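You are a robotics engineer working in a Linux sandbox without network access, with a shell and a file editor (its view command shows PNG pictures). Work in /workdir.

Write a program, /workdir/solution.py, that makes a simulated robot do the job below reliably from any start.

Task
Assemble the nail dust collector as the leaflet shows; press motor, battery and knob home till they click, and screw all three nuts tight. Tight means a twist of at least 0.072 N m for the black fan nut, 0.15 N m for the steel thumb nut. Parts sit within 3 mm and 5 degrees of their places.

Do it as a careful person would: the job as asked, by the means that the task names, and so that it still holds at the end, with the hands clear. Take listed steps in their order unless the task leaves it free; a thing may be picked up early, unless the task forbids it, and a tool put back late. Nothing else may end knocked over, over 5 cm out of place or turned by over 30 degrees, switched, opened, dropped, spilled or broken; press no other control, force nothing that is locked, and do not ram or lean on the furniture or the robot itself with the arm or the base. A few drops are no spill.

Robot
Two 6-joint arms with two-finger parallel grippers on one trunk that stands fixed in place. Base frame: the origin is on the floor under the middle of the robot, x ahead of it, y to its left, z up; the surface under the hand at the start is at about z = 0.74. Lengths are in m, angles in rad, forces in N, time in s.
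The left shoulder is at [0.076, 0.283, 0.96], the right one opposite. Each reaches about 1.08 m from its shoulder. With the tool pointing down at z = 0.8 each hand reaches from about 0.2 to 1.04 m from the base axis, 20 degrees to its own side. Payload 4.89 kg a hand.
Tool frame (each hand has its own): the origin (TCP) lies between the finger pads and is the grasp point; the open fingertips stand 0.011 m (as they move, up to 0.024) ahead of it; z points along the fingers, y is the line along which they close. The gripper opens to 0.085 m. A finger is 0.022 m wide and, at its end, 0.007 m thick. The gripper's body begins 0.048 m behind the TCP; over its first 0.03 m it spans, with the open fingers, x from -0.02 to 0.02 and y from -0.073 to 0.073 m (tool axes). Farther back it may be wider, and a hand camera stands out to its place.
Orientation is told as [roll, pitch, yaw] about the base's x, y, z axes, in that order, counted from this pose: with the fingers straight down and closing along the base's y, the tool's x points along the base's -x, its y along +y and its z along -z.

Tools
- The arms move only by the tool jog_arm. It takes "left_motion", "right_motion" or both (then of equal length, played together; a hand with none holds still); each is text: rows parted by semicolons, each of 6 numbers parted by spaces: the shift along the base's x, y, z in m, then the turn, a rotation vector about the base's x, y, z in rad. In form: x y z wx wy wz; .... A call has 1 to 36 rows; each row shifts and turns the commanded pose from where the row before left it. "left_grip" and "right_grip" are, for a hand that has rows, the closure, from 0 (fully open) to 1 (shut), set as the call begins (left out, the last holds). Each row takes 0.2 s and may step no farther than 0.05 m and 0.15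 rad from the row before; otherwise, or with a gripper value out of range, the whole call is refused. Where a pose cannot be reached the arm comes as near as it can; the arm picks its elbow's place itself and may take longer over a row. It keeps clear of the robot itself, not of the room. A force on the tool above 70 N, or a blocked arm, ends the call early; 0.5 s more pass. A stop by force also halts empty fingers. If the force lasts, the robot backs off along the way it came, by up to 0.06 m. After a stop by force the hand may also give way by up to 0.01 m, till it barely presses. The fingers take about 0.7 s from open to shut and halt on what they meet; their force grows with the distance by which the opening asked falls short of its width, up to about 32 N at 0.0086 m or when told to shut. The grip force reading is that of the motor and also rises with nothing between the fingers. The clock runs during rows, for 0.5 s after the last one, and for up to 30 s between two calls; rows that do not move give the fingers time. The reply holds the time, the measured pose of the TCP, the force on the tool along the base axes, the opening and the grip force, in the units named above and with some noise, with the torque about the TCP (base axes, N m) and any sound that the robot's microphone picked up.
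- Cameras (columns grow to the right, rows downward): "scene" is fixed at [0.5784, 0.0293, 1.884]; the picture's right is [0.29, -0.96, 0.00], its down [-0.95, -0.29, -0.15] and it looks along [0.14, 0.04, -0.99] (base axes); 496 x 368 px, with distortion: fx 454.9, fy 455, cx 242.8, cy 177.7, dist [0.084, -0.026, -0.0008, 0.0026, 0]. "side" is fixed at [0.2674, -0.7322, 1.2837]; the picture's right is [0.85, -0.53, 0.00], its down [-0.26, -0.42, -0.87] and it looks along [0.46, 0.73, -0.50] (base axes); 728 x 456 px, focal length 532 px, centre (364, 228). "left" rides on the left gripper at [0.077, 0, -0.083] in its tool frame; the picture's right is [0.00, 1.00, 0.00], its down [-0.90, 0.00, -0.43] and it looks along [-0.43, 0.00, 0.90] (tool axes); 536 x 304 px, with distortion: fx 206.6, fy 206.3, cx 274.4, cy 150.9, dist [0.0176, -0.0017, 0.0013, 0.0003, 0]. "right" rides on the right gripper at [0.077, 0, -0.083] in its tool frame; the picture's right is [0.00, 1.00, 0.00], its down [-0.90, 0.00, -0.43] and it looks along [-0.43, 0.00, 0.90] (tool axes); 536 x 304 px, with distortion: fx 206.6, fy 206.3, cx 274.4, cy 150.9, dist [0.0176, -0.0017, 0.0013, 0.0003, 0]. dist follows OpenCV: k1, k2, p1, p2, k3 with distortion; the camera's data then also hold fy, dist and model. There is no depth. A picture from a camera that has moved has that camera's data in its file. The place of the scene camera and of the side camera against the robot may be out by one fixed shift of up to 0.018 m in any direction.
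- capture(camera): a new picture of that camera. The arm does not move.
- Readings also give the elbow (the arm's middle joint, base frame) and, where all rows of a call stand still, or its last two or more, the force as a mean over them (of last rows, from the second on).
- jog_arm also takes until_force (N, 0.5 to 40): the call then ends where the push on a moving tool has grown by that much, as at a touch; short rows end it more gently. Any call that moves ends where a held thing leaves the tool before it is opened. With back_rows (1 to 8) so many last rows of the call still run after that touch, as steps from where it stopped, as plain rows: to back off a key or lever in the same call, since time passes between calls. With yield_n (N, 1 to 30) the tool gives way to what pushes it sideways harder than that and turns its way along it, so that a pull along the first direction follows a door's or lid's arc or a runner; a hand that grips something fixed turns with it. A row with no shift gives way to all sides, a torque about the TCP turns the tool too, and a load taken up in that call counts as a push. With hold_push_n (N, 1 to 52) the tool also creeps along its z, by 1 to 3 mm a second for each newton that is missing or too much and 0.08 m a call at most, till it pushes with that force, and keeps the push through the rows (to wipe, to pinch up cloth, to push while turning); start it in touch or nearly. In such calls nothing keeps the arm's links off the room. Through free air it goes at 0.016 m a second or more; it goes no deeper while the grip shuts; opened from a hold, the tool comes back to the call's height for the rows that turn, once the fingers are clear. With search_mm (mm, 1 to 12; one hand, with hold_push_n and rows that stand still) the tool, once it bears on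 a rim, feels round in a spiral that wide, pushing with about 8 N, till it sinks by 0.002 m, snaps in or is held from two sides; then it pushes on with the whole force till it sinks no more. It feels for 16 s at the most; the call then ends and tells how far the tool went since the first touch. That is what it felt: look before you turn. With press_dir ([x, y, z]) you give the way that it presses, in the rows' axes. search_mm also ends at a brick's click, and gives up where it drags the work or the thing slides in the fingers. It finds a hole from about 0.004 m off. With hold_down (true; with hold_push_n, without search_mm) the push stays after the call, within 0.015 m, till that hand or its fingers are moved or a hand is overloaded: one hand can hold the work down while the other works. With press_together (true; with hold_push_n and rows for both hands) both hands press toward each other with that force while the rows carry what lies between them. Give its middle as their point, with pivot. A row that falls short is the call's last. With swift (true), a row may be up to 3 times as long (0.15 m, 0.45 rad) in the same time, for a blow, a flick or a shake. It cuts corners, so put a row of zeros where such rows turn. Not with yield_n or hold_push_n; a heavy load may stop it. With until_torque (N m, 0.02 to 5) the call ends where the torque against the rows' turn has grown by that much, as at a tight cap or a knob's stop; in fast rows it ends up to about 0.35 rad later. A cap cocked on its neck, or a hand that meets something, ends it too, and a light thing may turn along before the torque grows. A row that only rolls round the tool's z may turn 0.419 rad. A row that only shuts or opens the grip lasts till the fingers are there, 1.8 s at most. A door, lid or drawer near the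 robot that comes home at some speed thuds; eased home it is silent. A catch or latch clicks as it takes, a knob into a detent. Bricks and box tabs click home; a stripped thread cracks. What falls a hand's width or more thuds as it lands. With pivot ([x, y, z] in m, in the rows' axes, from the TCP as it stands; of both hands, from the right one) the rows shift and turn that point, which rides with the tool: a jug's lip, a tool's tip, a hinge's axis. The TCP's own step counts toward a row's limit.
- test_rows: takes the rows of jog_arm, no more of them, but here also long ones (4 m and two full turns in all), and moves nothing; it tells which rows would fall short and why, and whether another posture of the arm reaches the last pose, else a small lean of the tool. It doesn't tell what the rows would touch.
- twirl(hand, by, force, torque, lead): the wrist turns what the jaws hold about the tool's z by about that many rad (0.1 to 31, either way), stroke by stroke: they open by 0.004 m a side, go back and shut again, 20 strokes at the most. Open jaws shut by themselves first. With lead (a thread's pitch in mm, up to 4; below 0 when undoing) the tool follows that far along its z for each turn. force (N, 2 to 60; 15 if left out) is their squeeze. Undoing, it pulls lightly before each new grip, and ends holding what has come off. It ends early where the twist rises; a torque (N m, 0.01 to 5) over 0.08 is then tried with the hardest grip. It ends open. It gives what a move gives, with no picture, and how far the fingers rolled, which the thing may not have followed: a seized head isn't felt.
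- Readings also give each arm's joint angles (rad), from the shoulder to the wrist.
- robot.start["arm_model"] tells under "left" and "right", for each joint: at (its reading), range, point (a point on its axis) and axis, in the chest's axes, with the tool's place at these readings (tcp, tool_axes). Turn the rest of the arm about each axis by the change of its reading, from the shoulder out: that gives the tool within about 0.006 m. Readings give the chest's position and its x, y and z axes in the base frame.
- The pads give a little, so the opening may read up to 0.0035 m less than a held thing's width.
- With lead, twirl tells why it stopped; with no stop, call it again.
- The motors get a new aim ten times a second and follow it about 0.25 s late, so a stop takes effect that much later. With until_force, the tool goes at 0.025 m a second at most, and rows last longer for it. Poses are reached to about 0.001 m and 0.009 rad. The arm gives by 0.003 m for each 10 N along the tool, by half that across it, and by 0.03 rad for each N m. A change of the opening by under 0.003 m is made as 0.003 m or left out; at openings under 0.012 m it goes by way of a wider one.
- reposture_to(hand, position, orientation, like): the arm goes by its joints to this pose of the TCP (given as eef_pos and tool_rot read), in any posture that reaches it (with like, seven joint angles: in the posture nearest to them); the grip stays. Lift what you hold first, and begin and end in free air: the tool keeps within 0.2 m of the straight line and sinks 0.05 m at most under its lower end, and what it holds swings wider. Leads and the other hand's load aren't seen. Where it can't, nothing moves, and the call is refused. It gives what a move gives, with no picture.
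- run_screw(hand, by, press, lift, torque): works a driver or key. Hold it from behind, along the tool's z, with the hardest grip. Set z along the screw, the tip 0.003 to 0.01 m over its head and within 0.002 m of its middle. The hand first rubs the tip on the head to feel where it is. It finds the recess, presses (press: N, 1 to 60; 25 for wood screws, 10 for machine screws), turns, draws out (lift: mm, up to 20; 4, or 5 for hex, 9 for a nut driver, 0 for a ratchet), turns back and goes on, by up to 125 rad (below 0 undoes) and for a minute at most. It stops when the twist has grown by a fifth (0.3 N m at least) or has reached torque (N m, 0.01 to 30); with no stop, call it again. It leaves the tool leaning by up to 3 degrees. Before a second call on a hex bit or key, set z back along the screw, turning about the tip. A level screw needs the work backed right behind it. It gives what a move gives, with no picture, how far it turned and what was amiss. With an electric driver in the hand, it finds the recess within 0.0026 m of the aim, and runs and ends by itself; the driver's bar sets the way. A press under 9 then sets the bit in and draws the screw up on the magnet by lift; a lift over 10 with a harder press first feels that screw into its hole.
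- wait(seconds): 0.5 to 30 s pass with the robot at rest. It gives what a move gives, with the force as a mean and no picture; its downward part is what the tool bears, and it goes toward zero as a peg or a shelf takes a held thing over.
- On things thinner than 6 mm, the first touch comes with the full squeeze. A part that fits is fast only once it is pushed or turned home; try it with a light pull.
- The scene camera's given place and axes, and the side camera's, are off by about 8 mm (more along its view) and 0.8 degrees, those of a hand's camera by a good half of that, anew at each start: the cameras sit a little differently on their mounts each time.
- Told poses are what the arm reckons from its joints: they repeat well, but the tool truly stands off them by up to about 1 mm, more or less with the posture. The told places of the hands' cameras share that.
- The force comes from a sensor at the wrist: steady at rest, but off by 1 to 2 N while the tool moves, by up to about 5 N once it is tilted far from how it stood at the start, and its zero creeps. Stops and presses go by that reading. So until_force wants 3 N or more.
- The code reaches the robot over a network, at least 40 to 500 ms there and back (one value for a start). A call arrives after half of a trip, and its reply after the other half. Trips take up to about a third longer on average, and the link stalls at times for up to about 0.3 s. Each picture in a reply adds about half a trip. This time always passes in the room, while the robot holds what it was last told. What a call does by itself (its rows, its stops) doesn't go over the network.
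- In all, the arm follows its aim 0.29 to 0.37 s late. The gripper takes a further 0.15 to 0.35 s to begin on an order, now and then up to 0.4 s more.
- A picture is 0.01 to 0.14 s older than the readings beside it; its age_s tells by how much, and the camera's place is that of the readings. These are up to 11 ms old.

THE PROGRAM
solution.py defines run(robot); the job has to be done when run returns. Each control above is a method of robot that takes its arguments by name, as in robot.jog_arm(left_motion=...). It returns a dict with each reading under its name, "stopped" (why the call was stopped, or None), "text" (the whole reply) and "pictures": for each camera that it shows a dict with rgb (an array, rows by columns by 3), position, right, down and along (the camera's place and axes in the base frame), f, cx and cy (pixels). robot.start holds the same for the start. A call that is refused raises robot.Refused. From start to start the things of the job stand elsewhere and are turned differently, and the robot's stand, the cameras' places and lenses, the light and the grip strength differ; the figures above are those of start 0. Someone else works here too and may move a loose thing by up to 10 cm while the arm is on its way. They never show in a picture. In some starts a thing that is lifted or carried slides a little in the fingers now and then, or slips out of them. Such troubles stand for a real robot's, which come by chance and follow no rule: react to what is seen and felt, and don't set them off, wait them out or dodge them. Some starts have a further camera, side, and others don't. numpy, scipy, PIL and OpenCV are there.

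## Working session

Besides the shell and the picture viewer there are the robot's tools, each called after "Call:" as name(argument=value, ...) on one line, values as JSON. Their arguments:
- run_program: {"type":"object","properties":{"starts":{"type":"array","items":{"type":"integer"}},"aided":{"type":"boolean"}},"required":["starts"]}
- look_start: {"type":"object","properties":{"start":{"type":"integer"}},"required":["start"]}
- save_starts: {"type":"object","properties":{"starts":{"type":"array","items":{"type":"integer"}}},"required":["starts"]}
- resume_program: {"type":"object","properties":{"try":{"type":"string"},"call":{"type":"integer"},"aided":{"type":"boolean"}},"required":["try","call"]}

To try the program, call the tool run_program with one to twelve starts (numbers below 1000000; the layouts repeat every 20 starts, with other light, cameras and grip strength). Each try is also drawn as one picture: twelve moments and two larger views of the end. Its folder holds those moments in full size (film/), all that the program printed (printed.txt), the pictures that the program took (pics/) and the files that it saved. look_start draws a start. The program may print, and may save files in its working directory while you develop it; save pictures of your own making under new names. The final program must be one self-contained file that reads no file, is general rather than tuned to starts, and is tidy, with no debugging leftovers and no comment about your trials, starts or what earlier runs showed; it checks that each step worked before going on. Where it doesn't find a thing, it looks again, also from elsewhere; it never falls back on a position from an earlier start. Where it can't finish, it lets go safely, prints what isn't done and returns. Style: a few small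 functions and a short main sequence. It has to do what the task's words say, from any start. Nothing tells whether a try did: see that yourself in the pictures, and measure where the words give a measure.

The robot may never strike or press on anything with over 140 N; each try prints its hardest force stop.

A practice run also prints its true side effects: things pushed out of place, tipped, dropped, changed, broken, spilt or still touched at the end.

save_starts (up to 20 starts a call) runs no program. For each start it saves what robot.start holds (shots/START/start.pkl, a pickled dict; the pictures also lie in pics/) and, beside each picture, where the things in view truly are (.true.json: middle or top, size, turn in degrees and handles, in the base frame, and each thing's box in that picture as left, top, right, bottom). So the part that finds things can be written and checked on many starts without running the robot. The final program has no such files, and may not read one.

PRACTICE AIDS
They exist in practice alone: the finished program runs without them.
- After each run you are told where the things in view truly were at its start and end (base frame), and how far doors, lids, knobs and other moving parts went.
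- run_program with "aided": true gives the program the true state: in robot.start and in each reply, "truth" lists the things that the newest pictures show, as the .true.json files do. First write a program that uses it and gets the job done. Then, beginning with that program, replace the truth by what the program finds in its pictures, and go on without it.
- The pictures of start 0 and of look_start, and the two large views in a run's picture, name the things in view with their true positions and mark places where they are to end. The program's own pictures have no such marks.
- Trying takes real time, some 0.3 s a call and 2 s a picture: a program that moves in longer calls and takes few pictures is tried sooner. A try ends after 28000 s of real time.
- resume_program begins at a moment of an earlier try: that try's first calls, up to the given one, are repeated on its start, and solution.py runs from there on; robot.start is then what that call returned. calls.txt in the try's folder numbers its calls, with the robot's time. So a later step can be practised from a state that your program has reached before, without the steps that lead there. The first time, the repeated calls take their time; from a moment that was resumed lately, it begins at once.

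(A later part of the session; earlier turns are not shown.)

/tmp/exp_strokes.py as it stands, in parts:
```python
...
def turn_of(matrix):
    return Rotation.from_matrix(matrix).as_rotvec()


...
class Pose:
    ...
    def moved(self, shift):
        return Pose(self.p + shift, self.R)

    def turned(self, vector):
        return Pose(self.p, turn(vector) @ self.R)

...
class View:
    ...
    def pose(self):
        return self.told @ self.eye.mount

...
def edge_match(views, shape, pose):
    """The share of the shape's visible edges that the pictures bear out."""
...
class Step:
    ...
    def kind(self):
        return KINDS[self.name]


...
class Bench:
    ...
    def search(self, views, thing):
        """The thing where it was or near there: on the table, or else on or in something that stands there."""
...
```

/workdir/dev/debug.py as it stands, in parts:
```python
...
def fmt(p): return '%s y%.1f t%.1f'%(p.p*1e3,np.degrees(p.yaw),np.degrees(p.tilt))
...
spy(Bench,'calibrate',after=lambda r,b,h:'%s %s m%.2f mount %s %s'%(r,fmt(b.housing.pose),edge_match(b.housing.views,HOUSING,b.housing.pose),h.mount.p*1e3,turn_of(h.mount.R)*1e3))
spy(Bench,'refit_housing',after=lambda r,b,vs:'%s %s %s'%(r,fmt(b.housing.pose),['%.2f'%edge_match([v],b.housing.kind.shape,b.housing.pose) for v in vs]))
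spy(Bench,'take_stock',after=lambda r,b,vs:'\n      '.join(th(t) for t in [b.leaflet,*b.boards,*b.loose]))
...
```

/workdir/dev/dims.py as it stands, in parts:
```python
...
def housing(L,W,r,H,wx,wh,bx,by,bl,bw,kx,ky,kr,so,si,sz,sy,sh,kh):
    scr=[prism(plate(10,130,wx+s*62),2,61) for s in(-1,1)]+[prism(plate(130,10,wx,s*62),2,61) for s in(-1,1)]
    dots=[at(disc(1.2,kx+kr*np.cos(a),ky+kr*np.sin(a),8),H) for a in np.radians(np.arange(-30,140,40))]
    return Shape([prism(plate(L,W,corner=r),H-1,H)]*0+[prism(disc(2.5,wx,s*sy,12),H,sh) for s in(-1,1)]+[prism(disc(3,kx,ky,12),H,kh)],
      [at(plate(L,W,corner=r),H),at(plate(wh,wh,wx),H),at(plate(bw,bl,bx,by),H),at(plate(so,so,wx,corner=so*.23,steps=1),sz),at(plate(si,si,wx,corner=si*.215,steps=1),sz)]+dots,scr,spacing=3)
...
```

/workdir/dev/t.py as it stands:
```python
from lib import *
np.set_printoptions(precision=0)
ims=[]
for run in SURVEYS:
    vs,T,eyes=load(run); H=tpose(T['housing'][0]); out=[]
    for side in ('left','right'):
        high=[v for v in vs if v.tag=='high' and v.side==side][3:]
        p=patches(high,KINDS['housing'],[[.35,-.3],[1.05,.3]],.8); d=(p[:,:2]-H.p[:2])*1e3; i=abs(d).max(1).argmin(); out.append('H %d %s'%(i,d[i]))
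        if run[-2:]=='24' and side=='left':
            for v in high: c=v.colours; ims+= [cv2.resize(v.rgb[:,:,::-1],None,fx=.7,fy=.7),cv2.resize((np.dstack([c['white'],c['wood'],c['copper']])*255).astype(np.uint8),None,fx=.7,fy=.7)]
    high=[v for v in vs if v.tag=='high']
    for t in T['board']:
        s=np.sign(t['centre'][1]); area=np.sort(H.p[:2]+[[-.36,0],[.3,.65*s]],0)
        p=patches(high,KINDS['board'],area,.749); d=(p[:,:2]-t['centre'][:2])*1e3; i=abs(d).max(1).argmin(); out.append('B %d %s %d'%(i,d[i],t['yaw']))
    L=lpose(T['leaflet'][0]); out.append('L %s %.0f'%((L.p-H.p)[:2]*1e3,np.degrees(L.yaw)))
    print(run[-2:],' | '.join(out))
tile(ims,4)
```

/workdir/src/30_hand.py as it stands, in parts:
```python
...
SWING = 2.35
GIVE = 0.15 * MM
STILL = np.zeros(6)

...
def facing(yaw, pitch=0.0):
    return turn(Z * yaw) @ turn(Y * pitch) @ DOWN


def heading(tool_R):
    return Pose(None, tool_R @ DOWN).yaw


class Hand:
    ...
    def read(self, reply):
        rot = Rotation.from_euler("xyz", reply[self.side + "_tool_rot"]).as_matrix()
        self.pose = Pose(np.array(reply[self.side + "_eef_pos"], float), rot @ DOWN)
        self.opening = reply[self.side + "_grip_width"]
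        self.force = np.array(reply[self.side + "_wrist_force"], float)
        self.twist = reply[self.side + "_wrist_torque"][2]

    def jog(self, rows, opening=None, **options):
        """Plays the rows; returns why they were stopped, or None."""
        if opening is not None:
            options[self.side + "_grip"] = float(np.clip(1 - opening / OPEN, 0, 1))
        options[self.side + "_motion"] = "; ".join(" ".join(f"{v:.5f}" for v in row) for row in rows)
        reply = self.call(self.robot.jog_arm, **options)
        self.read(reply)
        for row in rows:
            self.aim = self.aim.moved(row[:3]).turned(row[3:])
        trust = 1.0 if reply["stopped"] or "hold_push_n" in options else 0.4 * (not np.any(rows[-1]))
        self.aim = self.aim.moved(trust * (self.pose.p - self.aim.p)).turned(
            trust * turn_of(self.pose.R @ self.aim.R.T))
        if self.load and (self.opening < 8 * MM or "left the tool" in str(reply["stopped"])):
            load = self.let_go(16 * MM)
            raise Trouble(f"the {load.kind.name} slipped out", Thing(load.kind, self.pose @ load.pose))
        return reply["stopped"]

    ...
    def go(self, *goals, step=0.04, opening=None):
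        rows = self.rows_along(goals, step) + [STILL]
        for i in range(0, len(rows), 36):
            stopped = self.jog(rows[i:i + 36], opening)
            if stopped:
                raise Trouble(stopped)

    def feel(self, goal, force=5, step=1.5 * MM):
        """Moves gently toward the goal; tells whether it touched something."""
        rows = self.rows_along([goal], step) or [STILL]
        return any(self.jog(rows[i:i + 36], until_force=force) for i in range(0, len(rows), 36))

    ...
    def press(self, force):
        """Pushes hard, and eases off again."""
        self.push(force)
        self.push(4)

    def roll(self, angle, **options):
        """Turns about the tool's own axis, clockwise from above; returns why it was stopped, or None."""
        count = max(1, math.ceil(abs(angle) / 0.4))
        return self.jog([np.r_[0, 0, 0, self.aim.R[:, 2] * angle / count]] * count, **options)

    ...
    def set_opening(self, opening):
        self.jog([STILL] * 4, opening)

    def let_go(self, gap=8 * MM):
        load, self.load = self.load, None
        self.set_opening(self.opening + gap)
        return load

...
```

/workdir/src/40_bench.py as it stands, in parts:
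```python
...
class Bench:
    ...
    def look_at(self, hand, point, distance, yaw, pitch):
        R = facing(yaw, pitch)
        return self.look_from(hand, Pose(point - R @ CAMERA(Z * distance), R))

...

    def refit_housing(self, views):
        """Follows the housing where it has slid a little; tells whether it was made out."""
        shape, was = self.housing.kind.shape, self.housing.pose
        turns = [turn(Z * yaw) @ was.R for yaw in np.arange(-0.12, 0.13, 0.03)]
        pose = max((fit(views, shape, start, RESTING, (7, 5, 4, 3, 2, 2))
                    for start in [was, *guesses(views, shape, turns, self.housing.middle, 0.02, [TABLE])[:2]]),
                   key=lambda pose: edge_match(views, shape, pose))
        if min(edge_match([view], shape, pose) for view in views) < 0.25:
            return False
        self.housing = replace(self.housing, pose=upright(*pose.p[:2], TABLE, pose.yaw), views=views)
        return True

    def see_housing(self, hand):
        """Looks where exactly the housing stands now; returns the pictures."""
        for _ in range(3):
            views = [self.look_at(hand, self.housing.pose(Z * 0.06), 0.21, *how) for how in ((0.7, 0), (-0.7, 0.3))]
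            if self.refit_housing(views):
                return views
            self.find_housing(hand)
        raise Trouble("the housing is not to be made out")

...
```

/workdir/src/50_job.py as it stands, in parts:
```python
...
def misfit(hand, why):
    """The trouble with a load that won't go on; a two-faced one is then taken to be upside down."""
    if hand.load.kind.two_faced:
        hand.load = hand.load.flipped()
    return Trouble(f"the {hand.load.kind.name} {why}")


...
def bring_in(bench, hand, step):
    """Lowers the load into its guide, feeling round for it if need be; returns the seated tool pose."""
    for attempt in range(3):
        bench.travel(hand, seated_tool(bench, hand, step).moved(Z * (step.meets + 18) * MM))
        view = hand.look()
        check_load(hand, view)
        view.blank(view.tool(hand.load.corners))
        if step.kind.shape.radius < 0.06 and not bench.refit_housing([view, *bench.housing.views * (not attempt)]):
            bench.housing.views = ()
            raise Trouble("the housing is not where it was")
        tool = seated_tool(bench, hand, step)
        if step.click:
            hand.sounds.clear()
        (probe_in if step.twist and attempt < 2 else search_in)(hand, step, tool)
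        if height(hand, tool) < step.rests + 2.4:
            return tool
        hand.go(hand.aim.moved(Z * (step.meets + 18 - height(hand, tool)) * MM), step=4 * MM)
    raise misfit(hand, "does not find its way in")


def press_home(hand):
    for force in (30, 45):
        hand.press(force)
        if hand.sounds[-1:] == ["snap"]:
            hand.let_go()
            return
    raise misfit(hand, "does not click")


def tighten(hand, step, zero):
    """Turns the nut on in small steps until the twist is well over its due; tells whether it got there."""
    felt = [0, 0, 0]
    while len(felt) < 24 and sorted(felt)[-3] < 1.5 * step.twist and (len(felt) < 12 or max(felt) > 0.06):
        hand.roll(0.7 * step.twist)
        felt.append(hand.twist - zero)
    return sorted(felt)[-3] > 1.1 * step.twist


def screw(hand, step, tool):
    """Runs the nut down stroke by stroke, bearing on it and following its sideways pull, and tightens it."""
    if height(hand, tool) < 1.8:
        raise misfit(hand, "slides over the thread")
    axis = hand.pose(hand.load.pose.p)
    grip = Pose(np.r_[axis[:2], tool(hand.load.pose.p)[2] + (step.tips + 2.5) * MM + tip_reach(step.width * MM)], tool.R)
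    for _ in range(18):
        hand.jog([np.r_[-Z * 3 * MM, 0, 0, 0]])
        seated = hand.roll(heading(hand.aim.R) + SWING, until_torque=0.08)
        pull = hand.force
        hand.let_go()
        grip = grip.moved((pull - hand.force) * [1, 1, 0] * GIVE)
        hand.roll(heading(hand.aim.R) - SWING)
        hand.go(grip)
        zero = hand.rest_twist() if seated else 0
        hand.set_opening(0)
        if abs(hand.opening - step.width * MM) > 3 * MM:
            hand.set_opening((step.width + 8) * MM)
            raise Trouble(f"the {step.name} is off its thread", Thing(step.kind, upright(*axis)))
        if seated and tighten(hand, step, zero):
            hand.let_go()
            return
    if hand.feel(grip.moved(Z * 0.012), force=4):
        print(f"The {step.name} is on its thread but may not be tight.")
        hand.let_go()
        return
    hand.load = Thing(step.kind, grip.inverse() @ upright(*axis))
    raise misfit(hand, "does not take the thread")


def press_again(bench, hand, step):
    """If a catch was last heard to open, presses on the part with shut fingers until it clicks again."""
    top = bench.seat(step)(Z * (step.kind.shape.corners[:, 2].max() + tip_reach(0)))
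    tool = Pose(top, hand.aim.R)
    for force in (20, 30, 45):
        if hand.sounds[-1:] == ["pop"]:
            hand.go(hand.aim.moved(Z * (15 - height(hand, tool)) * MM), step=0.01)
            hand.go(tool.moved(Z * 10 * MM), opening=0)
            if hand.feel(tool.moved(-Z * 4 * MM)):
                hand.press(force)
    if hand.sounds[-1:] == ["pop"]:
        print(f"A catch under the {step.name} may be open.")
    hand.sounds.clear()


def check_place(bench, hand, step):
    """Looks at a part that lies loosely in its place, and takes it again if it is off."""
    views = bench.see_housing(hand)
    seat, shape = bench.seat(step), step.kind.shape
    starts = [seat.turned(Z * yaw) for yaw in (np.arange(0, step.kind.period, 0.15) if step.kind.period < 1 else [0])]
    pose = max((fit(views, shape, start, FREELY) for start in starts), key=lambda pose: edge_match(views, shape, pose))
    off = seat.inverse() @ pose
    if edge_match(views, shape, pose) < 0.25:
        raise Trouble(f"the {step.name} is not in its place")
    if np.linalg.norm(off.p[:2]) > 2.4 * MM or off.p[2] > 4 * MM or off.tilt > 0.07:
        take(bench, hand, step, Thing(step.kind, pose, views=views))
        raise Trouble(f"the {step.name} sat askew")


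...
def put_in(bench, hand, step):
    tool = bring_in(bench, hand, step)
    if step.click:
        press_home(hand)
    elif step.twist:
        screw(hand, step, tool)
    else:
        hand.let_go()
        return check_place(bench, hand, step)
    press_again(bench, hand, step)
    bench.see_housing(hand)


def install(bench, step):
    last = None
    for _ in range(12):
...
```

```bash
cd /workdir; ls runs | tail -30; cat lg stp; cat solution.py | tail -60; cat /tmp/mini.py
```

```text
018_start73
018_start74
019_start63
019_start64
019_start65
019_start66
019_start67
019_start68
019_start69
019_start70
019_start71
019_start72
019_start73
019_start74
020_start63
021_start63
022_start63
022_start64
022_start65
022_start66
022_start67
022_start68
022_start69
022_start70
022_start71
022_start72
022_start73
022_start74
023_start63
024_start63
#!/bin/bash
# lg run from to  (call numbers)
awk -v a=$2 -v b=$3 '{ if (match($0,/^[0-9]+@/)) n=substr($0,1,RLENGTH-1)+0; if (n>=a && n<=b) print }' /workdir/runs/$1/log.txt | sed "s/ cpu[0-9]*//; s/{'until_torque': 0.08}/roll/; s/{'until_force': /feel{/; s/'hold_push_n': /push /; s/  */ /g" | cut -c1-${W:-190}
#!/bin/bash
# stp run stepindex(1..10)
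awk -v k=$2 '/install =====/{n++} n==k' /workdir/runs/$1/log.txt | sed "s/ cpu[0-9]*//; s/{'until_torque': 0.08}/roll/; s/{'until_force': /feel{/; s/'hold_push_n': /push /; s/; the commanded pose is now the measured one//; s/  */ /g" | cut -c1-${W:-200}
import numpy as np
from scipy.spatial.transform import Rotation
np.set_printoptions(suppress=True,precision=1)
class M:
    def __init__(s,robot,side='left'): s.r=robot; s.side=side; s.read(robot.start)
    def read(s,r): s.p=np.array(r[s.side+'_eef_pos'])*1e3; s.yaw=r[s.side+'_tool_rot'][2]; s.F=np.array(r[s.side+'_wrist_force']); s.w=r[s.side+'_grip_width']*1e3; s.last=r
    def j(s,tag,rows,w=None,**k):
        if w is not None: k[s.side+'_grip']=float(np.clip(1-w/85.1,0,1))
        k[s.side+'_motion']="; ".join("%.5f %.5f %.5f 0 0 %.4f"%(r[0]/1e3,r[1]/1e3,r[2]/1e3,r[3]) for r in rows)
        r=s.r.jog_arm(**k); s.read(r)
        if tag or r.get('heard'): print(tag,s.p,'yaw %.2f'%s.yaw,s.F,'w %.1f'%s.w,r.get('heard') or '',(r['stopped'] or '')[-30:])
        return r['stopped']
    def still(s,tag,n=4,w=None,**k): return s.j(tag,[(0,0,0,0)]*n,w,**k)
    def to(s,p,w=None):
        for i in range(2): s.j('',[(*(np.array(p)-s.p),0),(0,0,0,0),(0,0,0,0)],w)
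    def roll(s,tag,to,**k):
        a=to-s.yaw; n=int(abs(a)/.4)+1; return s.j(tag,[(0,0,0,a/n)]*n,**k)
    def truth(s):
        r=s.r.capture(camera=s.side); print('   ',[(t['name'],t['centre'],t.get('tilt')) for t in r.get('truth',[]) if 'fan' in t['name']])
def run(robot):
    m=M(robot); p=m.p.copy(); m.still('open',4,34); m.to(p+[0,0,-15]); m.still('shut',4,0)
    for f in (10,15,20,30):
        m.still('hub push %d'%f,10,hold_push_n=f)
        if m.last.get('heard'): break
    m.still('',10,hold_push_n=4); m.still('open',4,34); m.truth()
    # pull out again by the nut, then tighten and press once more
    m.to(p+[0,0,0]); m.to(p); m.still('shut',4,0)
    for i in range(8):
        m.j('pull',[(0,0,1,0),(0,0,0,0),(0,0,0,0)])
        if m.last.get('heard'): break
    m.still('open',4,28); m.truth()
    for i in range(12):
        m.to(p); m.still('',4,0); st=m.roll('stroke',-2.35,until_torque=.08,hold_push_n=8); m.still('',4,28); m.roll('',2.35)
        if st: break
    m.to(p); m.to(p); m.still('',4,0)
    for i in range(6): m.roll('',m.yaw-.05)
    m.still('open',4,34); m.truth(); m.to(p+[0,0,-15]); m.still('shut',4,0)
    for f in (10,15,20,30,45):
        m.still('hub push %d'%f,10,hold_push_n=f)
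        if m.last.get('heard'): break
    m.still('',10,hold_push_n=4); m.still('open',4,34); m.truth()
import numpy as np
from scipy.spatial.transform import Rotation
np.set_printoptions(suppress=True,precision=1)
class M:
    def __init__(s,robot,side='left'): s.r=robot; s.side=side; s.read(robot.start)
    def read(s,r): s.p=np.array(r[s.side+'_eef_pos'])*1e3; s.yaw=r[s.side+'_tool_rot'][2]; s.F=np.array(r[s.side+'_wrist_force']); s.w=r[s.side+'_grip_width']*1e3; s.last=r
    def j(s,tag,rows,w=None,**k):
        if w is not None: k[s.side+'_grip']=float(np.clip(1-w/85.1,0,1))
        k[s.side+'_motion']="; ".join("%.5f %.5f %.5f 0 0 %.4f"%(r[0]/1e3,r[1]/1e3,r[2]/1e3,r[3]) for r in rows)
        r=s.r.jog_arm(**k); s.read(r)
        if tag or r.get('heard'): print(tag,s.p,'yaw %.2f'%s.yaw,s.F,'w %.1f'%s.w,r.get('heard') or '',(r['stopped'] or '')[-30:])
        return r['stopped']
    def still(s,tag,n=4,w=None,**k): return s.j(tag,[(0,0,0,0)]*n,w,**k)
    def to(s,p,w=None):
        for i in range(2): s.j('',[(*(np.array(p)-s.p),0),(0,0,0,0),(0,0,0,0)],w)
    def roll(s,tag,to,**k):
        a=to-s.yaw; n=int(abs(a)/.4)+1; return s.j(tag,[(0,0,0,a/n)]*n,**k)
    def truth(s):
        r=s.r.capture(camera=s.side); print('   ',[(t['name'],t['centre'],t.get('tilt')) for t in r.get('truth',[]) if 'fan' in t['name']])
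```

```bash
cd /workdir; grep -h -A3 "'hold_push_n': 10, 'yield_n'" runs/019_start6[3-6]/log.txt runs/02[01]_start63/log.txt | cut -c1-220 | head -60; W=220 ./lg 021_start63 0 100000 | head -70
```

```text
grep: runs/02[01]_start63/log.txt: No such file or directory
awk: fatal: cannot open file `/workdir/runs/021_start63/log.txt' for reading: No such file or directory
```

```bash
cd /workdir; for r in 019_start63 020_start63 021_start63 022_start63 023_start63 024_start63; do echo $r; ls runs/$r | grep -v view | tr '\n' ' '; echo; done; grep -h -B1 -A2 "yield_n" runs/022_start65/log.txt | sed "s/  */ /g" | cut -c1-200 | sed -n 30,75p; cat runs/021_start63/printed.txt | head -50
```

```text
019_start63
calls.txt film film.png log.txt pics printed.txt solution.py 
020_start63
calls.txt film film.png printed.txt solution.py 
021_start63
calls.txt film film.png printed.txt solution.py 
022_start63
calls.txt film film.png log.txt pics printed.txt solution.py 
023_start63
calls.txt film film.png pics printed.txt solution.py 
024_start63
calls.txt film film.png pics printed.txt solution.py 
317@563 l {'until_torque': 0.08, 'yield_n': 2} [670.8 101.5 811. ] yaw -2.35 F [ 0.3 -0.2 0.6] T [ 1. -3. 2.] w 19.6 ff 29 
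318@564 STROKE 1 1 dz -0.7 F [0.5 0. 0. ] tw 0.02 yaw -2.35 t 4.4 [] d [0. 0.5] tilt 0.1 []
325@575 l {'until_torque': 0.08, 'yield_n': 2} [670.9 101.2 812.6] yaw 2.35 F [-0.1 0.4 3. ] T [-5. 3. 0.] w 19.6 ff 29 
326@577 STROKE 1 -1 dz 0.5 F [-0.2 0.4 3.3] tw 0.00 yaw 2.35 t 4.3 [] d [ 0.2 -0.2] tilt 0.2 []
332@586 l {'until_torque': 0.08, 'hold_push_n': 10, 'yield_n': 2} [670.5 101.2 811.5] yaw -2.35 F [ 1.5 -0.9 10.3] T [-2. 13. 3.] w 19.6 ff 28 
333@589 STROKE 2 1 dz -1.1 F [ 0.7 -1.2 10.3] tw 0.03 yaw -2.35 t 3.5 [] d [-0.1 0.1] tilt 0.3 []
339@598 l {'until_torque': 0.08, 'hold_push_n': 10, 'yield_n': 2} [670.6 101.3 810.4] yaw 2.34 F [ 1.6 -2.3 10.4] T [ 4. 3. -1.] w 19.6 ff 29 
340@600 STROKE 2 -1 dz 0.5 F [ 1.6 -2.3 10.1] tw -0.01 yaw 2.34 t 3.5 [] d [-0.2 -0.2] tilt 0.3 []
346@616 TWIRL 3861, 1.369] / chest position: [0.0001, 0.0001, 0.9599] / chest axes: [[1.0, 0.0, 0.0], [0.0, 1.0, 0.0], [0.0, 0.0, 1.0]] / fingers rolled: 4.695 / strokes: 2
--
368@653 STROKE 0 -1 dz 0.6 F [-2.8 1.4 8.6] tw -0.01 yaw 2.35 t 4.2 [] d [ 0.1 -0.1] tilt 0.1 []
375@663 l {'until_torque': 0.08, 'yield_n': 2} [670.2 101.7 810.5] yaw -2.35 F [ 0.3 0.4 -0.1] T [-4. -1. 2.] w 19.6 ff 28 
376@665 STROKE 1 1 dz -0.9 F [0.2 0.4 0. ] tw 0.02 yaw -2.35 t 4.3 [] d [0. 0.1] tilt 0.2 []
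383@676 l {'until_torque': 0.08, 'yield_n': 2} [669.5 102.2 812.8] yaw 2.35 F [-0.7 0.1 0.2] T [ 0. -2. 0.] w 19.6 ff 29 
384@678 STROKE 1 -1 dz 0.8 F [-0.7 0. -0.2] tw 0.00 yaw 2.35 t 4.9 [] d [0.3 1. ] tilt 0.5 []
390@688 l {'until_torque': 0.08, 'hold_push_n': 10, 'yield_n': 2} [669.7 101.4 812.4] yaw -2.35 F [-0.3 0.4 9.6] T [ 2. 16. 3.] w 19.6 ff 29 
391@690 STROKE 2 1 dz -0.7 F [-1. 0.2 10. ] tw 0.03 yaw -2.35 t 4.0 [] d [ 0.1 -0.7] tilt 0.4 []
397@700 l {'until_torque': 0.08, 'hold_push_n': 10, 'yield_n': 2} [669.7 101.7 810.8] yaw 2.34 F [-3.3 0.4 11.2] T [4. 4. 0.] w 19.6 ff 29 
398@702 STROKE 2 -1 dz 0.4 F [-3. 0.7 11.1] tw 0.00 yaw 2.34 t 3.5 [] d [0. 0.1] tilt 0.4 []
404@718 TWIRL 3861, 1.369] / chest position: [0.0001, 0.0001, 0.9599] / chest axes: [[1.0, 0.0, 0.0], [0.0, 1.0, 0.0], [0.0, 0.0, 1.0]] / fingers rolled: 4.695 / strokes: 2
--
426@754 STROKE 0 -1 dz 0.5 F [-1.5 0.5 8.9] tw -0.02 yaw 2.34 t 4.0 [] d [-0.1 0.1] tilt 0.5 []
433@764 l {'until_torque': 0.08, 'yield_n': 2} [669.1 101.7 810.2] yaw -2.35 F [-3.2 0.5 1.4] T [-15. 2. 3.] w 19.6 ff 29 
434@766 STROKE 1 1 dz -0.6 F [-3.3 0.4 1.3] tw 0.03 yaw -2.35 t 4.4 [] d [ 0. -0.3] tilt 0.0 []
440@776 l {'until_torque': 0.08, 'yield_n': 2} [669.2 102. 813.2] yaw 2.35 F [ 0.4 -0.4 2.6] T [10. 8. 0.] w 19.6 ff 28 
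441@777 STROKE 1 -1 dz 0.7 F [ 0.3 -0.4 2.5] tw 0.00 yaw 2.35 t 4.4 [] d [-0.3 0.3] tilt 0.1 []
447@787 l {'until_torque': 0.08, 'hold_push_n': 10, 'yield_n': 2} [669.3 102.1 812.2] yaw -2.35 F [-0.1 1.7 10.4] T [4. 7. 2.] w 19.6 ff 29 
448@789 STROKE 2 1 dz -0.6 F [-0.2 1.5 10.2] tw 0.02 yaw -2.35 t 3.4 [] d [0.2 0.2] tilt 0.4 []
454@799 l {'until_torque': 0.08, 'hold_push_n': 10, 'yield_n': 2} [668.8 102.6 811. ] yaw 2.34 F [-2.4 0.7 9.1] T [-2. 9. 0.] w 19.6 ff 29 
455@801 STROKE 2 -1 dz 0.6 F [-2.4 0.5 9. ] tw 0.00 yaw 2.34 t 3.5 [] d [0.1 0.9] tilt 0.3 []
461@817 TWIRL 3861, 1.369] / chest position: [0.0001, 0.0001, 0.9599] / chest axes: [[1.0, 0.0, 0.0], [0.0, 1.0, 0.0], [0.0, 0.0, 1.0]] / fingers rolled: 4.695 / strokes: 2
--
483@854 STROKE 0 -1 dz 0.6 F [-2. 0.9 9.3] tw -0.01 yaw 2.34 t 4.1 [] d [0.1 0.3] tilt 0.3 []
489@863 l {'until_torque': 0.08, 'yield_n': 2} [667.5 101.5 810.8] yaw -2.35 F [-2.9 0.9 0.3] T [-17. -5. 3.] w 19.6 ff 29 
490@865 STROKE 1 1 dz -0.5 F [-3.1 0.8 0.1] tw 0.03 yaw -2.35 t 4.5 [] d [-0.3 -1.5] tilt 0.4 []
497@877 l {'until_torque': 0.08, 'yield_n': 2} [668.2 102.1 813.5] yaw 2.35 F [0.3 0.1 1.5] T [-7. 2. 1.] w 19.6 ff 29 
498@879 STROKE 1 -1 dz 0.5 F [ 0.2 -0.4 0.7] tw 0.01 yaw 2.35 t 5.7 [] d [0.1 0.1] tilt 0.0 []
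504@888 l {'until_torque': 0.08, 'hold_push_n': 10, 'yield_n': 2} [668.2 102.4 811.5] yaw -2.34 F [ 1.1 -0.7 10.3] T [-5. -3. 2.] w 19.6 ff 29 
505@891 STROKE 2 1 dz -0.7 F [ 0.6 -0.9 9.8] tw 0.02 yaw -2.34 t 3.4 [] d [0.1 0. ] tilt 0.1 []
511@900 l {'until_torque': 0.08, 'hold_push_n': 10, 'yield_n': 2} [668.1 102.4 810.8] yaw 2.35 F [ 1. -1.4 10.2] T [ 5. -10. -2.] w 19.6 ff 29 
512@903 STROKE 2 -1 dz 0.4 F [ 1.2 -1.4 10.2] tw -0.02 yaw 2.35 t 3.5 [] d [-0.2 0.2] tilt 0.1 []
518@919 TWIRL 3861, 1.369] / chest position: [0.0001, 0.0001, 0.9599] / chest axes: [[1.0, 0.0, 0.0], [0.0, 1.0, 0.0], [0.0, 0.0, 1.0]] / fingers rolled: 4.695 / strokes: 2
--
540@956 STROKE 0 -1 dz 0.6 F [-2.3 0.8 9.4] tw -0.01 yaw 2.34 t 4.0 [] d [0.1 0.6] tilt 0.1 []
547@966 l {'until_torque': 0.08, 'yield_n': 2} [667.4 102.4 810.8] yaw -2.35 F [-2.6 -0.3 1.4] T [13. 25. 1.] w 19.6 ff 29 
548@968 STROKE 1 1 dz -0.8 F [-2.7 -0.9 0.5] tw 0.01 yaw -2.35 t 4.4 [] d [-0.1 -0.7] tilt 0.3 []
push30 [656.8 118.5 775. ] [-7.1  3.5 26.3] snap 38.1
push4 [656.8 118.5 775. ] [0.7 1.7 4.6] None 38.1
push4 [656.8 118.5 775. ] [1.9 1.5 2.5] None 38.1
push4 [656.8 118.5 775. ] [1.3 1.7 4.7] None 38.1
push45 [656.9 118.5 774.6] [-9.1  6.  45.1] None 38.1
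push4 [656.9 118.6 774.6] [2.3 1.4 2.6] None 38.1
push45 [656.9 118.6 774.6] [-9.  6. 45.] None 38.1
push4 [656.9 118.6 774.6] [2.6 1.3 2.5] None 38.1
push4 [656.9 118.6 774.6] [2.7 1.2 2.8] None 38.1
open [656.9 118.6 774.6] [-0.2  0.6  0.2] None 47.4
tiny [656.2 118.5 772.7] [-0.1  0.5  0.5] None 47.4
up10 [656.2 118.4 782.6] [-0.7  0.4 -0.3] None 47.4
```

```bash
cd /workdir; cat > /tmp/st.py <<'E'
import re,glob,numpy as np,collections
D=collections.defaultdict(list)
for f in sorted(glob.glob('/workdir/runs/018_*/log.txt')+glob.glob('/workdir/runs/01[456]_*/log.txt')):
    k=0
    for l in open(f):
        if 'install =====' in l: k+=1
        m=re.search(r"refit_housing -> (\w+) .*\[('.*')\]",l)
        if m:
            v=[float(x) for x in re.findall(r"[\d.]+",m.group(2))]
            if m.group(1)=='True': D[(len(v),k)].append((v[0],np.mean(v),min(v)))
for k in sorted(D):
    a=np.array(D[k]); print(k,len(a),'first',np.percentile(a[:,0],[0,10,50]).round(2),'mean',np.percentile(a[:,1],[0,10,50]).round(2),'min',np.percentile(a[:,2],[0,10,50]).round(2))
E
python3 /tmp/st.py; cat /tmp/t.py; cat /tmp/g.py /tmp/o.py dev/cases.py
```

```text
(1, 1) 4 first [0.13 0.15 0.2 ] mean [0.13 0.15 0.2 ] min [0.13 0.15 0.2 ]
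(1, 7) 1 first [0.32 0.32 0.32] mean [0.32 0.32 0.32] min [0.32 0.32 0.32]
(2, 0) 2 first [0.69 0.69 0.7 ] mean [0.68 0.69 0.69] min [0.66 0.66 0.67]
(2, 1) 60 first [0.4  0.47 0.6 ] mean [0.45 0.57 0.65] min [0.38 0.47 0.6 ]
(2, 2) 44 first [0.35 0.43 0.64] mean [0.46 0.55 0.66] min [0.35 0.42 0.62]
(2, 3) 47 first [0.45 0.58 0.65] mean [0.5  0.63 0.72] min [0.45 0.56 0.64]
(2, 4) 51 first [0.44 0.51 0.59] mean [0.44 0.51 0.57] min [0.34 0.46 0.56]
(2, 5) 63 first [0.39 0.49 0.57] mean [0.34 0.43 0.6 ] min [0.26 0.35 0.51]
(2, 6) 38 first [0.31 0.44 0.56] mean [0.34 0.5  0.59] min [0.31 0.44 0.56]
(2, 7) 63 first [0.27 0.29 0.55] mean [0.32 0.34 0.58] min [0.27 0.29 0.55]
(2, 8) 39 first [0.38 0.45 0.52] mean [0.4  0.5  0.56] min [0.38 0.45 0.52]
(2, 9) 36 first [0.35 0.44 0.52] mean [0.4  0.48 0.56] min [0.35 0.44 0.52]
(2, 10) 62 first [0.42 0.45 0.57] mean [0.4  0.5  0.57] min [0.39 0.44 0.56]
(3, 1) 10 first [0.13 0.23 0.43] mean [0.35 0.47 0.56] min [0.13 0.23 0.43]
(3, 2) 37 first [0.28 0.35 0.56] mean [0.43 0.52 0.63] min [0.28 0.35 0.56]
(3, 3) 36 first [0.12 0.31 0.45] mean [0.37 0.51 0.62] min [0.12 0.31 0.45]
(3, 6) 31 first [0.29 0.43 0.52] mean [0.4  0.49 0.57] min [0.29 0.43 0.51]
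(3, 7) 39 first [0.25 0.28 0.56] mean [0.31 0.32 0.56] min [0.25 0.28 0.52]
(3, 8) 29 first [0.38 0.41 0.52] mean [0.42 0.47 0.57] min [0.38 0.41 0.52]
(3, 9) 28 first [0.32 0.38 0.47] mean [0.4  0.48 0.55] min [0.32 0.38 0.47]
(3, 10) 28 first [0.36 0.39 0.5 ] mean [0.46 0.48 0.55] min [0.36 0.39 0.48]
(5, 1) 30 first [0.15 0.24 0.4 ] mean [0.28 0.41 0.6 ] min [0.15 0.24 0.4 ]
from lib import *
from cases import views_of
from scipy.optimize import differential_evolution
import time
TAU=float(os.environ.get('TAU',.4))
def blots(view,colour):
    mask=cv2.morphologyEx(((view.colours[colour]>0.5)&view.free).astype(np.uint8),cv2.MORPH_OPEN,np.ones((2,2)))
    for contour in cv2.findContours(mask,cv2.RETR_EXTERNAL,cv2.CHAIN_APPROX_SIMPLE)[0]:
        cv2.fillConvexPoly(mask,cv2.convexHull(contour),1)
    return mask
def on_colour(views, kind, place):
    shape = kind.shape
    points = shape.corners[ConvexHull(shape.corners).vertices] - shape.middle
    sums=[np.cumsum((blots(v,kind.colour)-TAU)*v.free,1,dtype=np.float32) for v in views]
    ways=disc(1,sides=16)
    def attitudes(x):
        return (Rotation.from_rotvec(x[..., 3:] * [1, 1, 0]) * Rotation.from_rotvec(x[..., 3:] * Z)).as_matrix()
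    def miss(x):
        world = points @ attitudes(x.T).swapaxes(1, 2) + x.T[:, None, :3]
        total=(TABLE - world[..., 2]).clip(0).max(1) * 3e5
        for view,F in zip(views,sums):
            px=view.project(world.reshape(-1, 3)).reshape(len(world), -1, 2)
            rim=np.take_along_axis(px,(px@ways.T).argmax(1)[...,None],1); step=np.roll(rim,-1,1)-rim
            total-=sum((view.sample(F,rim+step*t)*step[...,1]).sum(1) for t in (.1,.3,.5,.7,.9))/5
        return total
    bounds = [(place[0] - .15, place[0] + .15), (place[1] - .15, place[1] + .15), (TABLE, TABLE + .13), (-1.6, 1.6), (-1.6, 1.6), (-3.2, 3.2)]
    r = differential_evolution(miss, bounds, popsize=25, maxiter=150, tol=0, polish=False, vectorized=True, updating='deferred', seed=0, strategy=STRAT, recombination=.9)
    R = attitudes(r.x)
    return Pose(r.x[:3] - R @ shape.middle, R), -r.fun/len(views)/1e4
def tumbled(views, kind, place):
    shape=kind.shape; rough,s=on_colour(views,kind,place)
    atts=[rough.R@turn(X*f)@turn(Z*y) for f in (0,math.pi) for y in (np.arange(0,kind.period,.11) if kind.period<1 else (0,math.pi/2))]
    mid=rough(shape.middle)
    best=best_of(judged(views,kind,Pose(mid-R@shape.middle,R)) for R in atts)
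    best=best_of([best,judged(views,kind,best.pose)])
    return rough,s,best
STRAT=os.environ.get('ST','currenttobest1bin')
if __name__=='__main__':
  C=pickle.load(open('/tmp/cases.pkl','rb')); ims=[]
  for run,name,ns,c,H,done,g in C:
    if name not in sys.argv[1:]: continue
    vs=views_of(run,ns); t0=time.process_time(); rough,s,b=tumbled(vs,KINDS[name],g[0]); S=KINDS[name].shape
    print(run[-2:],name,ns[0],'true z%.0f t%d'%(c['centre'][2]*1e3-740,c['tilt']),'| rough',(rough(S.middle)-c['centre'])*1e3,'t%.0f s%.2f'%(np.degrees(rough.tilt),s),'| fit',(b.middle-c['centre'])*1e3,'t%.0f s%.2f'%(np.degrees(b.pose.tilt),b.score),'cpu%.0f'%(time.process_time()-t0),flush=True)
# grasp planning on survey results for some layouts
from lib import *
import time
class R: pass
def bench_for(T):
    r=R(); r.start=pickle.load(open('/workdir/shots/0/start.pkl','rb'))
    b=Bench(r); b.housing=Thing(KINDS['housing'],tpose(T['housing'][0]))
    b.leaflet=Thing(KINDS['leaflet'],lpose(T['leaflet'][0])); b.boards=[Thing(KINDS['board'],tpose(t)) for t in T['board']]
    b.wall=round((np.mean([t['centre'][1] for t in T['board']])+.01)/.05)*.05-.01+.602
    return b
if __name__=='__main__':
  for run in SURVEYS[int(sys.argv[1])::2]:
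    vs,T,eyes=loaded(run); b=bench_for(T)
    sv=[v for v in vs if v.tool.p[2]>1.0 and v.tag!='cal']
    b.take_stock(sv); pickle.dump([(t.kind.name,t.pose.p,t.pose.R,t.score) for t in b.loose],open(f'/tmp/stock_{run}.pkl','wb'))
    out=[]; worst=0
    for s in STEPS:
        ts=[t for t in b.loose if t.kind is s.kind]
        if not ts: out.append(s.name+' MISSING'); continue
        t=ts[0]; goal=tool_over(b.seat(s),s); there=Pose(t.middle,DOWN)
        h=min(b.hands,key=lambda hand: hand.stretch(there)+0.2*(hand.stretch(goal)>REACH)+(hand.stretch(there)>REACH-0.04))
        t0=time.process_time(); g=best_grasp(b,h,s,t); worst=max(worst,time.process_time()-t0); tool=g.tool; wr=(b.wall-h.leftmost(tool))*1e3
        room=min(x.clearance(tool(hand_points(g.opening))) for x in b.fixtures+b.loose if x is not t)*1e3
        tl=np.arccos(min(1,-tool.R[2,2]))
        if not g.square or g.price>20 or wr<25 or h.stretch(tool)>.79 or room<2: out.append('%s/%s t%.0f sq%d p%.0f wall%.0f str%.0f/%.0f tilt%.2f room%.1f'%(s.name,h.side[0],np.degrees(t.pose.tilt),g.square,g.price,min(wr,99),h.stretch(tool)*1e3,h.stretch(goal)*1e3,tl,room))
        b.loose.remove(t)
    print(int(run[-2:])%20,'cpu%.1f'%worst,' | '.join(out),flush=True)
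from lib import *
import time
sys.path.insert(0,'/tmp')
from g import bench_for
def truth_of(run,upto):
    T={}
    for n in range(upto+1):
        d=pickle.load(open(f'/workdir/runs/{run}/view{n:03d}.pkl','rb'))
        for t in d.get('truth') or []:
            if t['name'] in NAMES:
                k=NAMES[t['name']]; l=T.setdefault(k,[])
                if k in('board','thumb_nut'):
                    if not any(np.linalg.norm(np.array(u['centre'])-t['centre'])<.005 for u in l): l.append(t)
                else: T[k]=[t]
    return T
def case(run,ns,name,guess,done=0,score=0):
    T=truth_of(run,ns[-1]); b=bench_for(T)
    for s in STEPS[:done]: b.record(s)
    eye=None; vs=[]
    for n in ns:
        v=LV(run,n,eye); eye=v.eye; vs.append(v)
    step=next(s for s in STEPS if s.name==name)
    t0=time.process_time(); r=b.search(vs,Thing(step.kind,upright(*guess,0.85),score))
    print(run,ns,name,fmt(r.pose),'s%.2f'%r.score,'cpu%.1f'%(time.process_time()-t0),'true',[(t['centre'],t.get('tilt')) for t in T[name]])
    h=next(h for h in b.hands if h.side==vs[0].side)
    b.loose=[r]; t0=time.process_time()
    try:
        g=best_grasp(b,h,step,r); print('   grasp p%.0f sq%d'%(g.price,g.square),g.tool.p*1e3,'head %.2f tilt %.2f'%(heading(g.tool.R),np.arccos(min(1,-g.tool.R[2,2]))),'w%.0f o%.0f'%(g.width*1e3,g.opening*1e3),'room %.1f'%(b.housing.clearance(g.tool(hand_points(g.opening)))*1e3),'cpu%.1f'%(time.process_time()-t0))
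    except Trouble as e: print('   ',e)
    return [drawn(v,step.kind.shape,r.pose) for v in vs]
if __name__=='__main__':
    ims=[]
    ims+=case('015_start47',[32,33,34],'motor',(0.552,0.473))
    ims+=case('015_start57',[80,81,82],'fan_nut',(0.805,0.152),2)
    ims+=case('015_start62',[135,136,137],'thumb_nut',(0.443,-0.159),5)
    cv2.imwrite('/workdir/v/a.png',np.vstack([np.hstack(ims[i:i+3]) for i in range(0,len(ims),3)]))
from lib import *
import re
def cases(*batches):
    """(run, name, view numbers, truth, housing pose, steps done, guess) for each search after a drop"""
    out=[]
    for run in sorted(sum([glob.glob('/workdir/runs/%s_*'%a) for a in batches],[])):
        txt=open(run+'/log.txt').read(); parts=re.split(r'(?=\n\d+@\d+ install =====)',txt)[1:]
        for i,p in enumerate(parts):
            m=re.search(r'TROUBLE the (\w+) was dropped \w+ \[(.*?)\] y(\S+)',p)
            if not m: continue
            name=m.group(1); guess=upright(*np.array(m.group(2).split(),float)*MM,np.radians(float(m.group(3))))
            vs=[int(x) for x in re.findall(r'search -> .* v(\d+) cpu',p[m.end():])][:2]
            if not vs:
                r=re.findall(r'refit_housing -> .* v(\d+) cpu',p[m.end():]); vs=[int(r[0])+3] if r and os.path.exists(run+'/view%03d.pkl'%(int(r[0])+3)) else []
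            for k,n in enumerate(vs):
                if k and 'TROUBLE' in p[m.end():].split(' v%d cpu'%n)[0] or k and 'take ->' in p[m.end():].split(' v%d cpu'%n)[0]: break
                T=[t for j in range(n-2,n+1) for t in pickle.load(open(run+'/view%03d.pkl'%j,'rb'))['truth']]
                c=[t for t in T if NAMES.get(t['name'])==name]; H=[t for t in T if NAMES.get(t['name'])=='housing']
                if not c or not H: continue
                c=min(c,key=lambda t:np.linalg.norm(t['centre'][:2]-guess.p[:2]))
                done=[s for j,s in enumerate(STEPS[:i]) if 'FAILED' not in parts[j]]
                out.append((os.path.basename(run),name,[n-2,n-1,n],c,tpose(H[-1]),done,guess))
    return out
def views_of(run,ns):
    eye=None; vs=[]
    for n in ns: v=LV(run,n,eye); eye=v.eye; vs.append(v)
    return vs
if __name__=='__main__':
    C=cases(*sys.argv[1:]); pickle.dump([(r,n,ns,c,(H.p,H.R),[STEPS.index(s) for s in d],(g.p,g.R)) for r,n,ns,c,H,d,g in C],open('/tmp/cases.pkl','wb')); print(len(C))
    ims=[]; seen=set()
    for run,name,ns,c,H,done,g in C:
        h=H.inverse()(c['centre'])
        if (run,name) in seen or not(abs(h[0])<.165 and abs(h[1])<.12) or (c['tilt']<3 and c['centre'][2]<.772 and abs(h[0])>.112): continue
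        seen.add((run,name)); v=views_of(run,ns)[2]; px=v.project(np.array([c['centre']]))[0].astype(int); half=110 if KINDS[name].shape.radius>.04 else 55
        im=cv2.copyMakeBorder(gam(v.rgb[:,:,::-1]),300,300,300,300,0); im=cv2.resize(im[px[1]+300-half:px[1]+300+half,px[0]+300-half:px[0]+300+half],(240,240),interpolation=cv2.INTER_CUBIC)
        cv2.putText(im,'%s %s t%d'%(run[-2:],name,c['tilt']),(3,14),0,.5,(0,0,255),1); ims.append((name,im))
    tile([i for _,i in sorted(ims,key=lambda x:x[0])],6)
```

```bash
cd /workdir; cp -r src /tmp/src_022; python3 - <<'E'
import re
def sub(f,a,b):
    s=open(f).read(); assert s.count(a)==1,(f,a,s.count(a)); open(f,'w').write(s.replace(a,b))
H='src/30_hand.py'; B='src/40_bench.py'; J='src/50_job.py'
sub(H,'GIVE = 0.15 * MM\n','GIVE = 0.45 * MM    # how far the arm yields to one newton along the tool\n')
sub(H,'''        trust = 1.0 if reply["stopped"] or "hold_push_n" in options else 0.4 * (not np.any(rows[-1]))
        self.aim = self.aim.moved(trust * (self.pose.p - self.aim.p)).turned(
            trust * turn_of(self.pose.R @ self.aim.R.T))
''','''        if reply["stopped"]:
            self.aim = self.pose
        elif "hold_push_n" in options:
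            self.aim = self.pose.moved(-Z * self.force[2] * GIVE)
        elif np.any(rows) and not np.any(rows[-1]):
            self.aim = self.aim.moved(0.4 * (self.pose.p - self.aim.p)).turned(0.4 * turn_of(self.pose.R @ self.aim.R.T))
''')
sub(B,'''    def refit_housing(self, views):''','''    def refit_housing(self, views, least):''')
sub(B,'''        if min(edge_match([view], shape, pose) for view in views) < 0.25:
            return False
''','''        matches = [edge_match([view], shape, pose) for view in views]
        if min(matches) < 0.25 or np.mean(matches) < least:
            return False
''')
sub(B,'''        for _ in range(3):
            views = [self.look_at(hand, self.housing.pose(Z * 0.06), 0.21, *how) for how in ((0.7, 0), (-0.7, 0.3))]
            if self.refit_housing(views):''','''        for least in (0.42, 0.25, 0.25):
            views = [self.look_at(hand, self.housing.pose(Z * 0.06), 0.21, *how) for how in ((0.7, 0), (-0.7, 0.3))]
            if self.refit_housing(views, least):''')
sub(J,'''        if step.kind.shape.radius < 0.06 and not bench.refit_housing([view, *bench.housing.views * (not attempt)]):
            bench.housing.views = ()
            raise''','''        if step.kind.shape.radius < 0.06 and not (
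                bench.refit_housing([view, *bench.housing.views * (not attempt)], 0.25) or bench.refit_housing([view], 0.33)):
            raise''')
s=open(J).read()
a=s.index('def press_home'); b=s.index('def tighten')
s=s[:a]+'''def press_home(hand):
    """Presses down what the fingers hold until a catch takes and stays shut; tells whether it did."""
    for force in (30, 45, 45):
        hand.press(force)
        if hand.sounds[-1:] == ["snap"]:
            load = hand.let_go()
            if hand.sounds[-1] == "snap":
                return True
            hand.set_opening(0)
            hand.load = load
    return False


def press_motor_again(hand):
    """From the fan nut, reaches down to the impeller's hub and presses the motor home through it."""
    hand.set_opening(34 * MM)
    hand.feel(hand.aim.moved(-Z * 15 * MM))
    hand.set_opening(0)
    if not press_home(hand):
        hand.let_go()
        print("The motor's catch may be open.")


'''+s[b:]
a=s.index('def press_again'); b=s.index('def check_place')
s=s[:a]+s[b:]
open(J,'w').write(s)
sub(J,'''        hand.jog([np.r_[-Z * 3 * MM, 0, 0, 0]])
        seated = hand.roll(heading(hand.aim.R) + SWING, until_torque=0.08)
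        pull = hand.force
        hand.let_go()
        grip = grip.moved((pull - hand.force) * [1, 1, 0] * GIVE)
        hand.roll(heading(hand.aim.R) - SWING)
''','''        seated = hand.roll(heading(hand.aim.R) + SWING, until_torque=0.08, hold_push_n=10, yield_n=2)
        grip = grip.moved((hand.pose.p - grip.p) * [0.5, 0.5, 0])
        hand.let_go()
        hand.go(Pose(grip.p, facing(heading(hand.aim.R))))
        hand.roll(heading(hand.aim.R) - SWING)
''')
sub(J,'''    if step.click:
        press_home(hand)
    elif step.twist:
        screw(hand, step, tool)
    else:
        hand.let_go()
        return check_place(bench, hand, step)
    press_again(bench, hand, step)
    bench.see_housing(hand)
''','''    if step.twist:
        screw(hand, step, tool)
    elif not step.click:
        hand.let_go()
        return check_place(bench, hand, step)
    elif not press_home(hand):
        raise misfit(hand, "does not click")
    if step.name == "fan_nut" and hand.sounds[-1:] == ["pop"]:
        press_motor_again(hand)
    bench.see_housing(hand)
''')
sub('dev/debug.py',"after=lambda r,b,vs:'%s %s %s'%(r,fmt(b.housing.pose)","after=lambda r,b,vs,l:'%s %s %s'%(r,fmt(b.housing.pose)")
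E
grep -n GIVE src/*.py; ./mk dev/debug.py; cat dev/lib.py; cat dev/dsum.py
```

```text
src/30_hand.py:11:GIVE = 0.45 * MM    # how far the arm yields to one newton along the tool
src/30_hand.py:89:            self.aim = self.pose.moved(-Z * self.force[2] * GIVE)
import glob,pickle,sys
for _f in sorted(glob.glob('/workdir/src/[0-2]*.py')): exec(compile(open(_f).read(),_f,'exec'))
from tile import *
class E:
    def __init__(s,x=np.zeros(6)): s.mount=Pose(x[:3].copy(),turn(x[3:6])); s.casts=[]
    @property
    def white(s): return np.median(s.casts[:9],axis=0)
def draw(v,shape,pose,s=4,half=None,col=(0,0,255)):
    idx=shape.visible(pose.inverse()(v.pose.p)); px=v.project(pose(shape.points[idx]))
    allp=v.project(pose(shape.corners)); c=(allp.min(0)+allp.max(0))/2
    if half is None: half=int((allp.max(0)-allp.min(0)).max()/2+8)
    x0,y0=(c-half).astype(int); 
    Mx=np.float32([[s,0,-x0*s],[0,s,-y0*s]]); im=cv2.warpAffine(gam(v.rgb[:,:,::-1]),Mx,(int(2*half*s),)*2,flags=cv2.INTER_CUBIC)
    for p in px: cv2.circle(im,tuple((((p-[x0,y0])*s)*16).astype(int).tolist()),12,col,-1,cv2.LINE_AA,4)
    return im
def drawn(v,shape,pose,size=330):
    allp=v.project(pose(shape.corners)); half=min(200,int((allp.max(0)-allp.min(0)).max()/2+8))
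    return cv2.resize(draw(v,shape,pose,size/2/half,half),(size,size))
for _f in sorted(glob.glob('/workdir/src/[3-9]*.py')): exec(compile(open(_f).read(),_f,'exec'))
np.set_printoptions(suppress=True,precision=1,linewidth=170)
def fmt(p): return '%s y%.1f t%.1f'%(p.p*1e3,np.degrees(p.yaw),np.degrees(p.tilt))
def LV(run,n,eye=None):
    d=pickle.load(open(f'/workdir/runs/{run}/view{n:03d}.pkl','rb')); p,R=d['told']
    if eye is None: eye=E(); eye.mount=Pose(*d['mount'])
    v=View(dict(rgb=d['rgb'],position=p,right=R[:,0],down=R[:,1],along=R[:,2],f=d['f'][0],fy=d['f'][1],cx=d['centre'][0],cy=d['centre'][1],dist=d['dist']),eye); v.opening=d['opening']
    v.tool=v.told@CAMERA.inverse(); v.side=d['side']; v.n=n
    for solid in finger_solids(v.opening): cv2.fillConvexPoly(v.free,cv2.convexHull(v.project(v.tool(solid)).astype(np.int32)),0)
    v.free[-len(v.free)//9:]=0
    v.free=cv2.erode(v.free,np.ones((5,5),np.uint8),borderValue=0)
    if 'white' in d: eye.casts=[d['white']]
    elif not eye.casts:
        eye.casts=[None]; cs=[]
        for k in range(40):
            if len(cs)<9 and os.path.exists(f'/workdir/runs/{run}/view{k:03d}.pkl'):
                u=LV(run,k,eye)
                if u.side==v.side: cs.append(u.cast())
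        eye.casts=cs
    v.truth=d.get('truth')
    return v
def ortho(v,pose,z,w,h,s):
    Xg,Yg=np.meshgrid((np.arange(w)-w/2)*s,(h/2-np.arange(h))*s)
    return v.sample(v.rgb[:,:,::-1].copy(),v.project(pose(np.stack([Xg,Yg,0*Xg+z],-1).reshape(-1,3))).reshape(h,w,2))
import os
NAMES={'fan motor':'motor','fan impeller':'impeller','black fan nut':'fan_nut','pleated filter':'filter','copper grille':'grille','steel thumb nut':'thumb_nut','battery pack':'battery','wrist pad':'pad','speed knob':'knob','dust collector housing':'housing','dust collector leaflet':'leaflet','left dust collector parts board':'board','right dust collector parts board':'board'}
SURVEYS=sorted([os.path.basename(p) for p in glob.glob('/workdir/runs/01[03]_*')],key=lambda s:int(s.split('start')[1]))
def load(run):
    eyes={'left':E(),'right':E()}; vs=[]; T={}
    for f in sorted(glob.glob(f'/workdir/runs/{run}/view*.pkl')):
        d=pickle.load(open(f,'rb')); v=LV(run,int(f[-7:-4]),eyes[d['side']]); v.tag=d.get('tag'); vs.append(v)
        for t in d.get('truth') or []:
            if t['name'] in NAMES:
                l=T.setdefault(NAMES[t['name']],[])
                if not any(np.linalg.norm(np.array(u['centre'])-t['centre'])<.005 for u in l): l.append(t)
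    return vs,T,eyes
def tpose(t): return upright(*t['centre'][:2],t['foot_top_z'][0],np.radians(t['yaw']))
def calib(vs,T,eyes):
    for side,e in eyes.items():
        fit([v for v in vs if v.side==side and v.tag=='cal'],HOUSING,tpose(T['housing'][0]),[.01,.01,.0005,.002,.002,.1],reaches=(14,12,10,8,6,4,3,2,2,2),eye=e)
def loaded(run):
    vs,T,eyes=load(run)
    for k,(p,R) in pickle.load(open(f'/workdir/runs/{run}/mounts.pkl','rb')).items(): eyes[k].mount=Pose(p,R)
    return vs,T,eyes
def lpose(t): return upright(*t['centre'][:2],.74,np.radians(t['yaw']))@upright(0,-.0965,0)
from lib import *
import re
for run in sorted(sum([glob.glob('/workdir/runs/%s_*'%a) for a in sys.argv[1:]],[])):
    txt=open(run+'/log.txt').read(); parts=re.split(r'(?=\n\d+@\d+ install =====)',txt)[1:]
    for i,p in enumerate(parts):
        m=re.search(r'(\d+)@(\d+) DROP (\w+) (\S+) over \[(.*?)\]',p)
        if not m: continue
        name=m.group(3); after=p[m.end():]; vs=[int(x) for x in re.findall(r' v(\d+) cpu',after)]
        tr=None; H=None
        for n in range(vs[0]-1,vs[0]+6) if vs else ():
            f=run+'/view%03d.pkl'%n
            if not os.path.exists(f): break
            d=pickle.load(open(f,'rb'))
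            H=next((tpose(t) for t in d['truth'] if NAMES.get(t['name'])=='housing'),H)
            c=[t for t in d['truth'] if NAMES.get(t['name'])==name]
            if c and H and tr is None:
                over=H(np.array(m.group(5).split(),float)*MM); c=min(c,key=lambda t:np.linalg.norm(t['centre'][:2]-over[:2])); tr='%s t%d v%d'%((H.inverse()(c['centre'])*1e3).round(),c['tilt'],n)
        end=int(re.findall(r'\d+@(\d+) ',p)[-1])
        res='FAILED' if 'FAILED' in p else 'ok' if 'in_place ->' in p else 'cut'
        print(run[-2:],'%-9s'%name,'over',np.array(m.group(5).split(),float).round(),'->',tr,res,end-int(m.group(2)),'D'*after.count('set_down'),'!'*(after.count('TROUBLE')-1))
```

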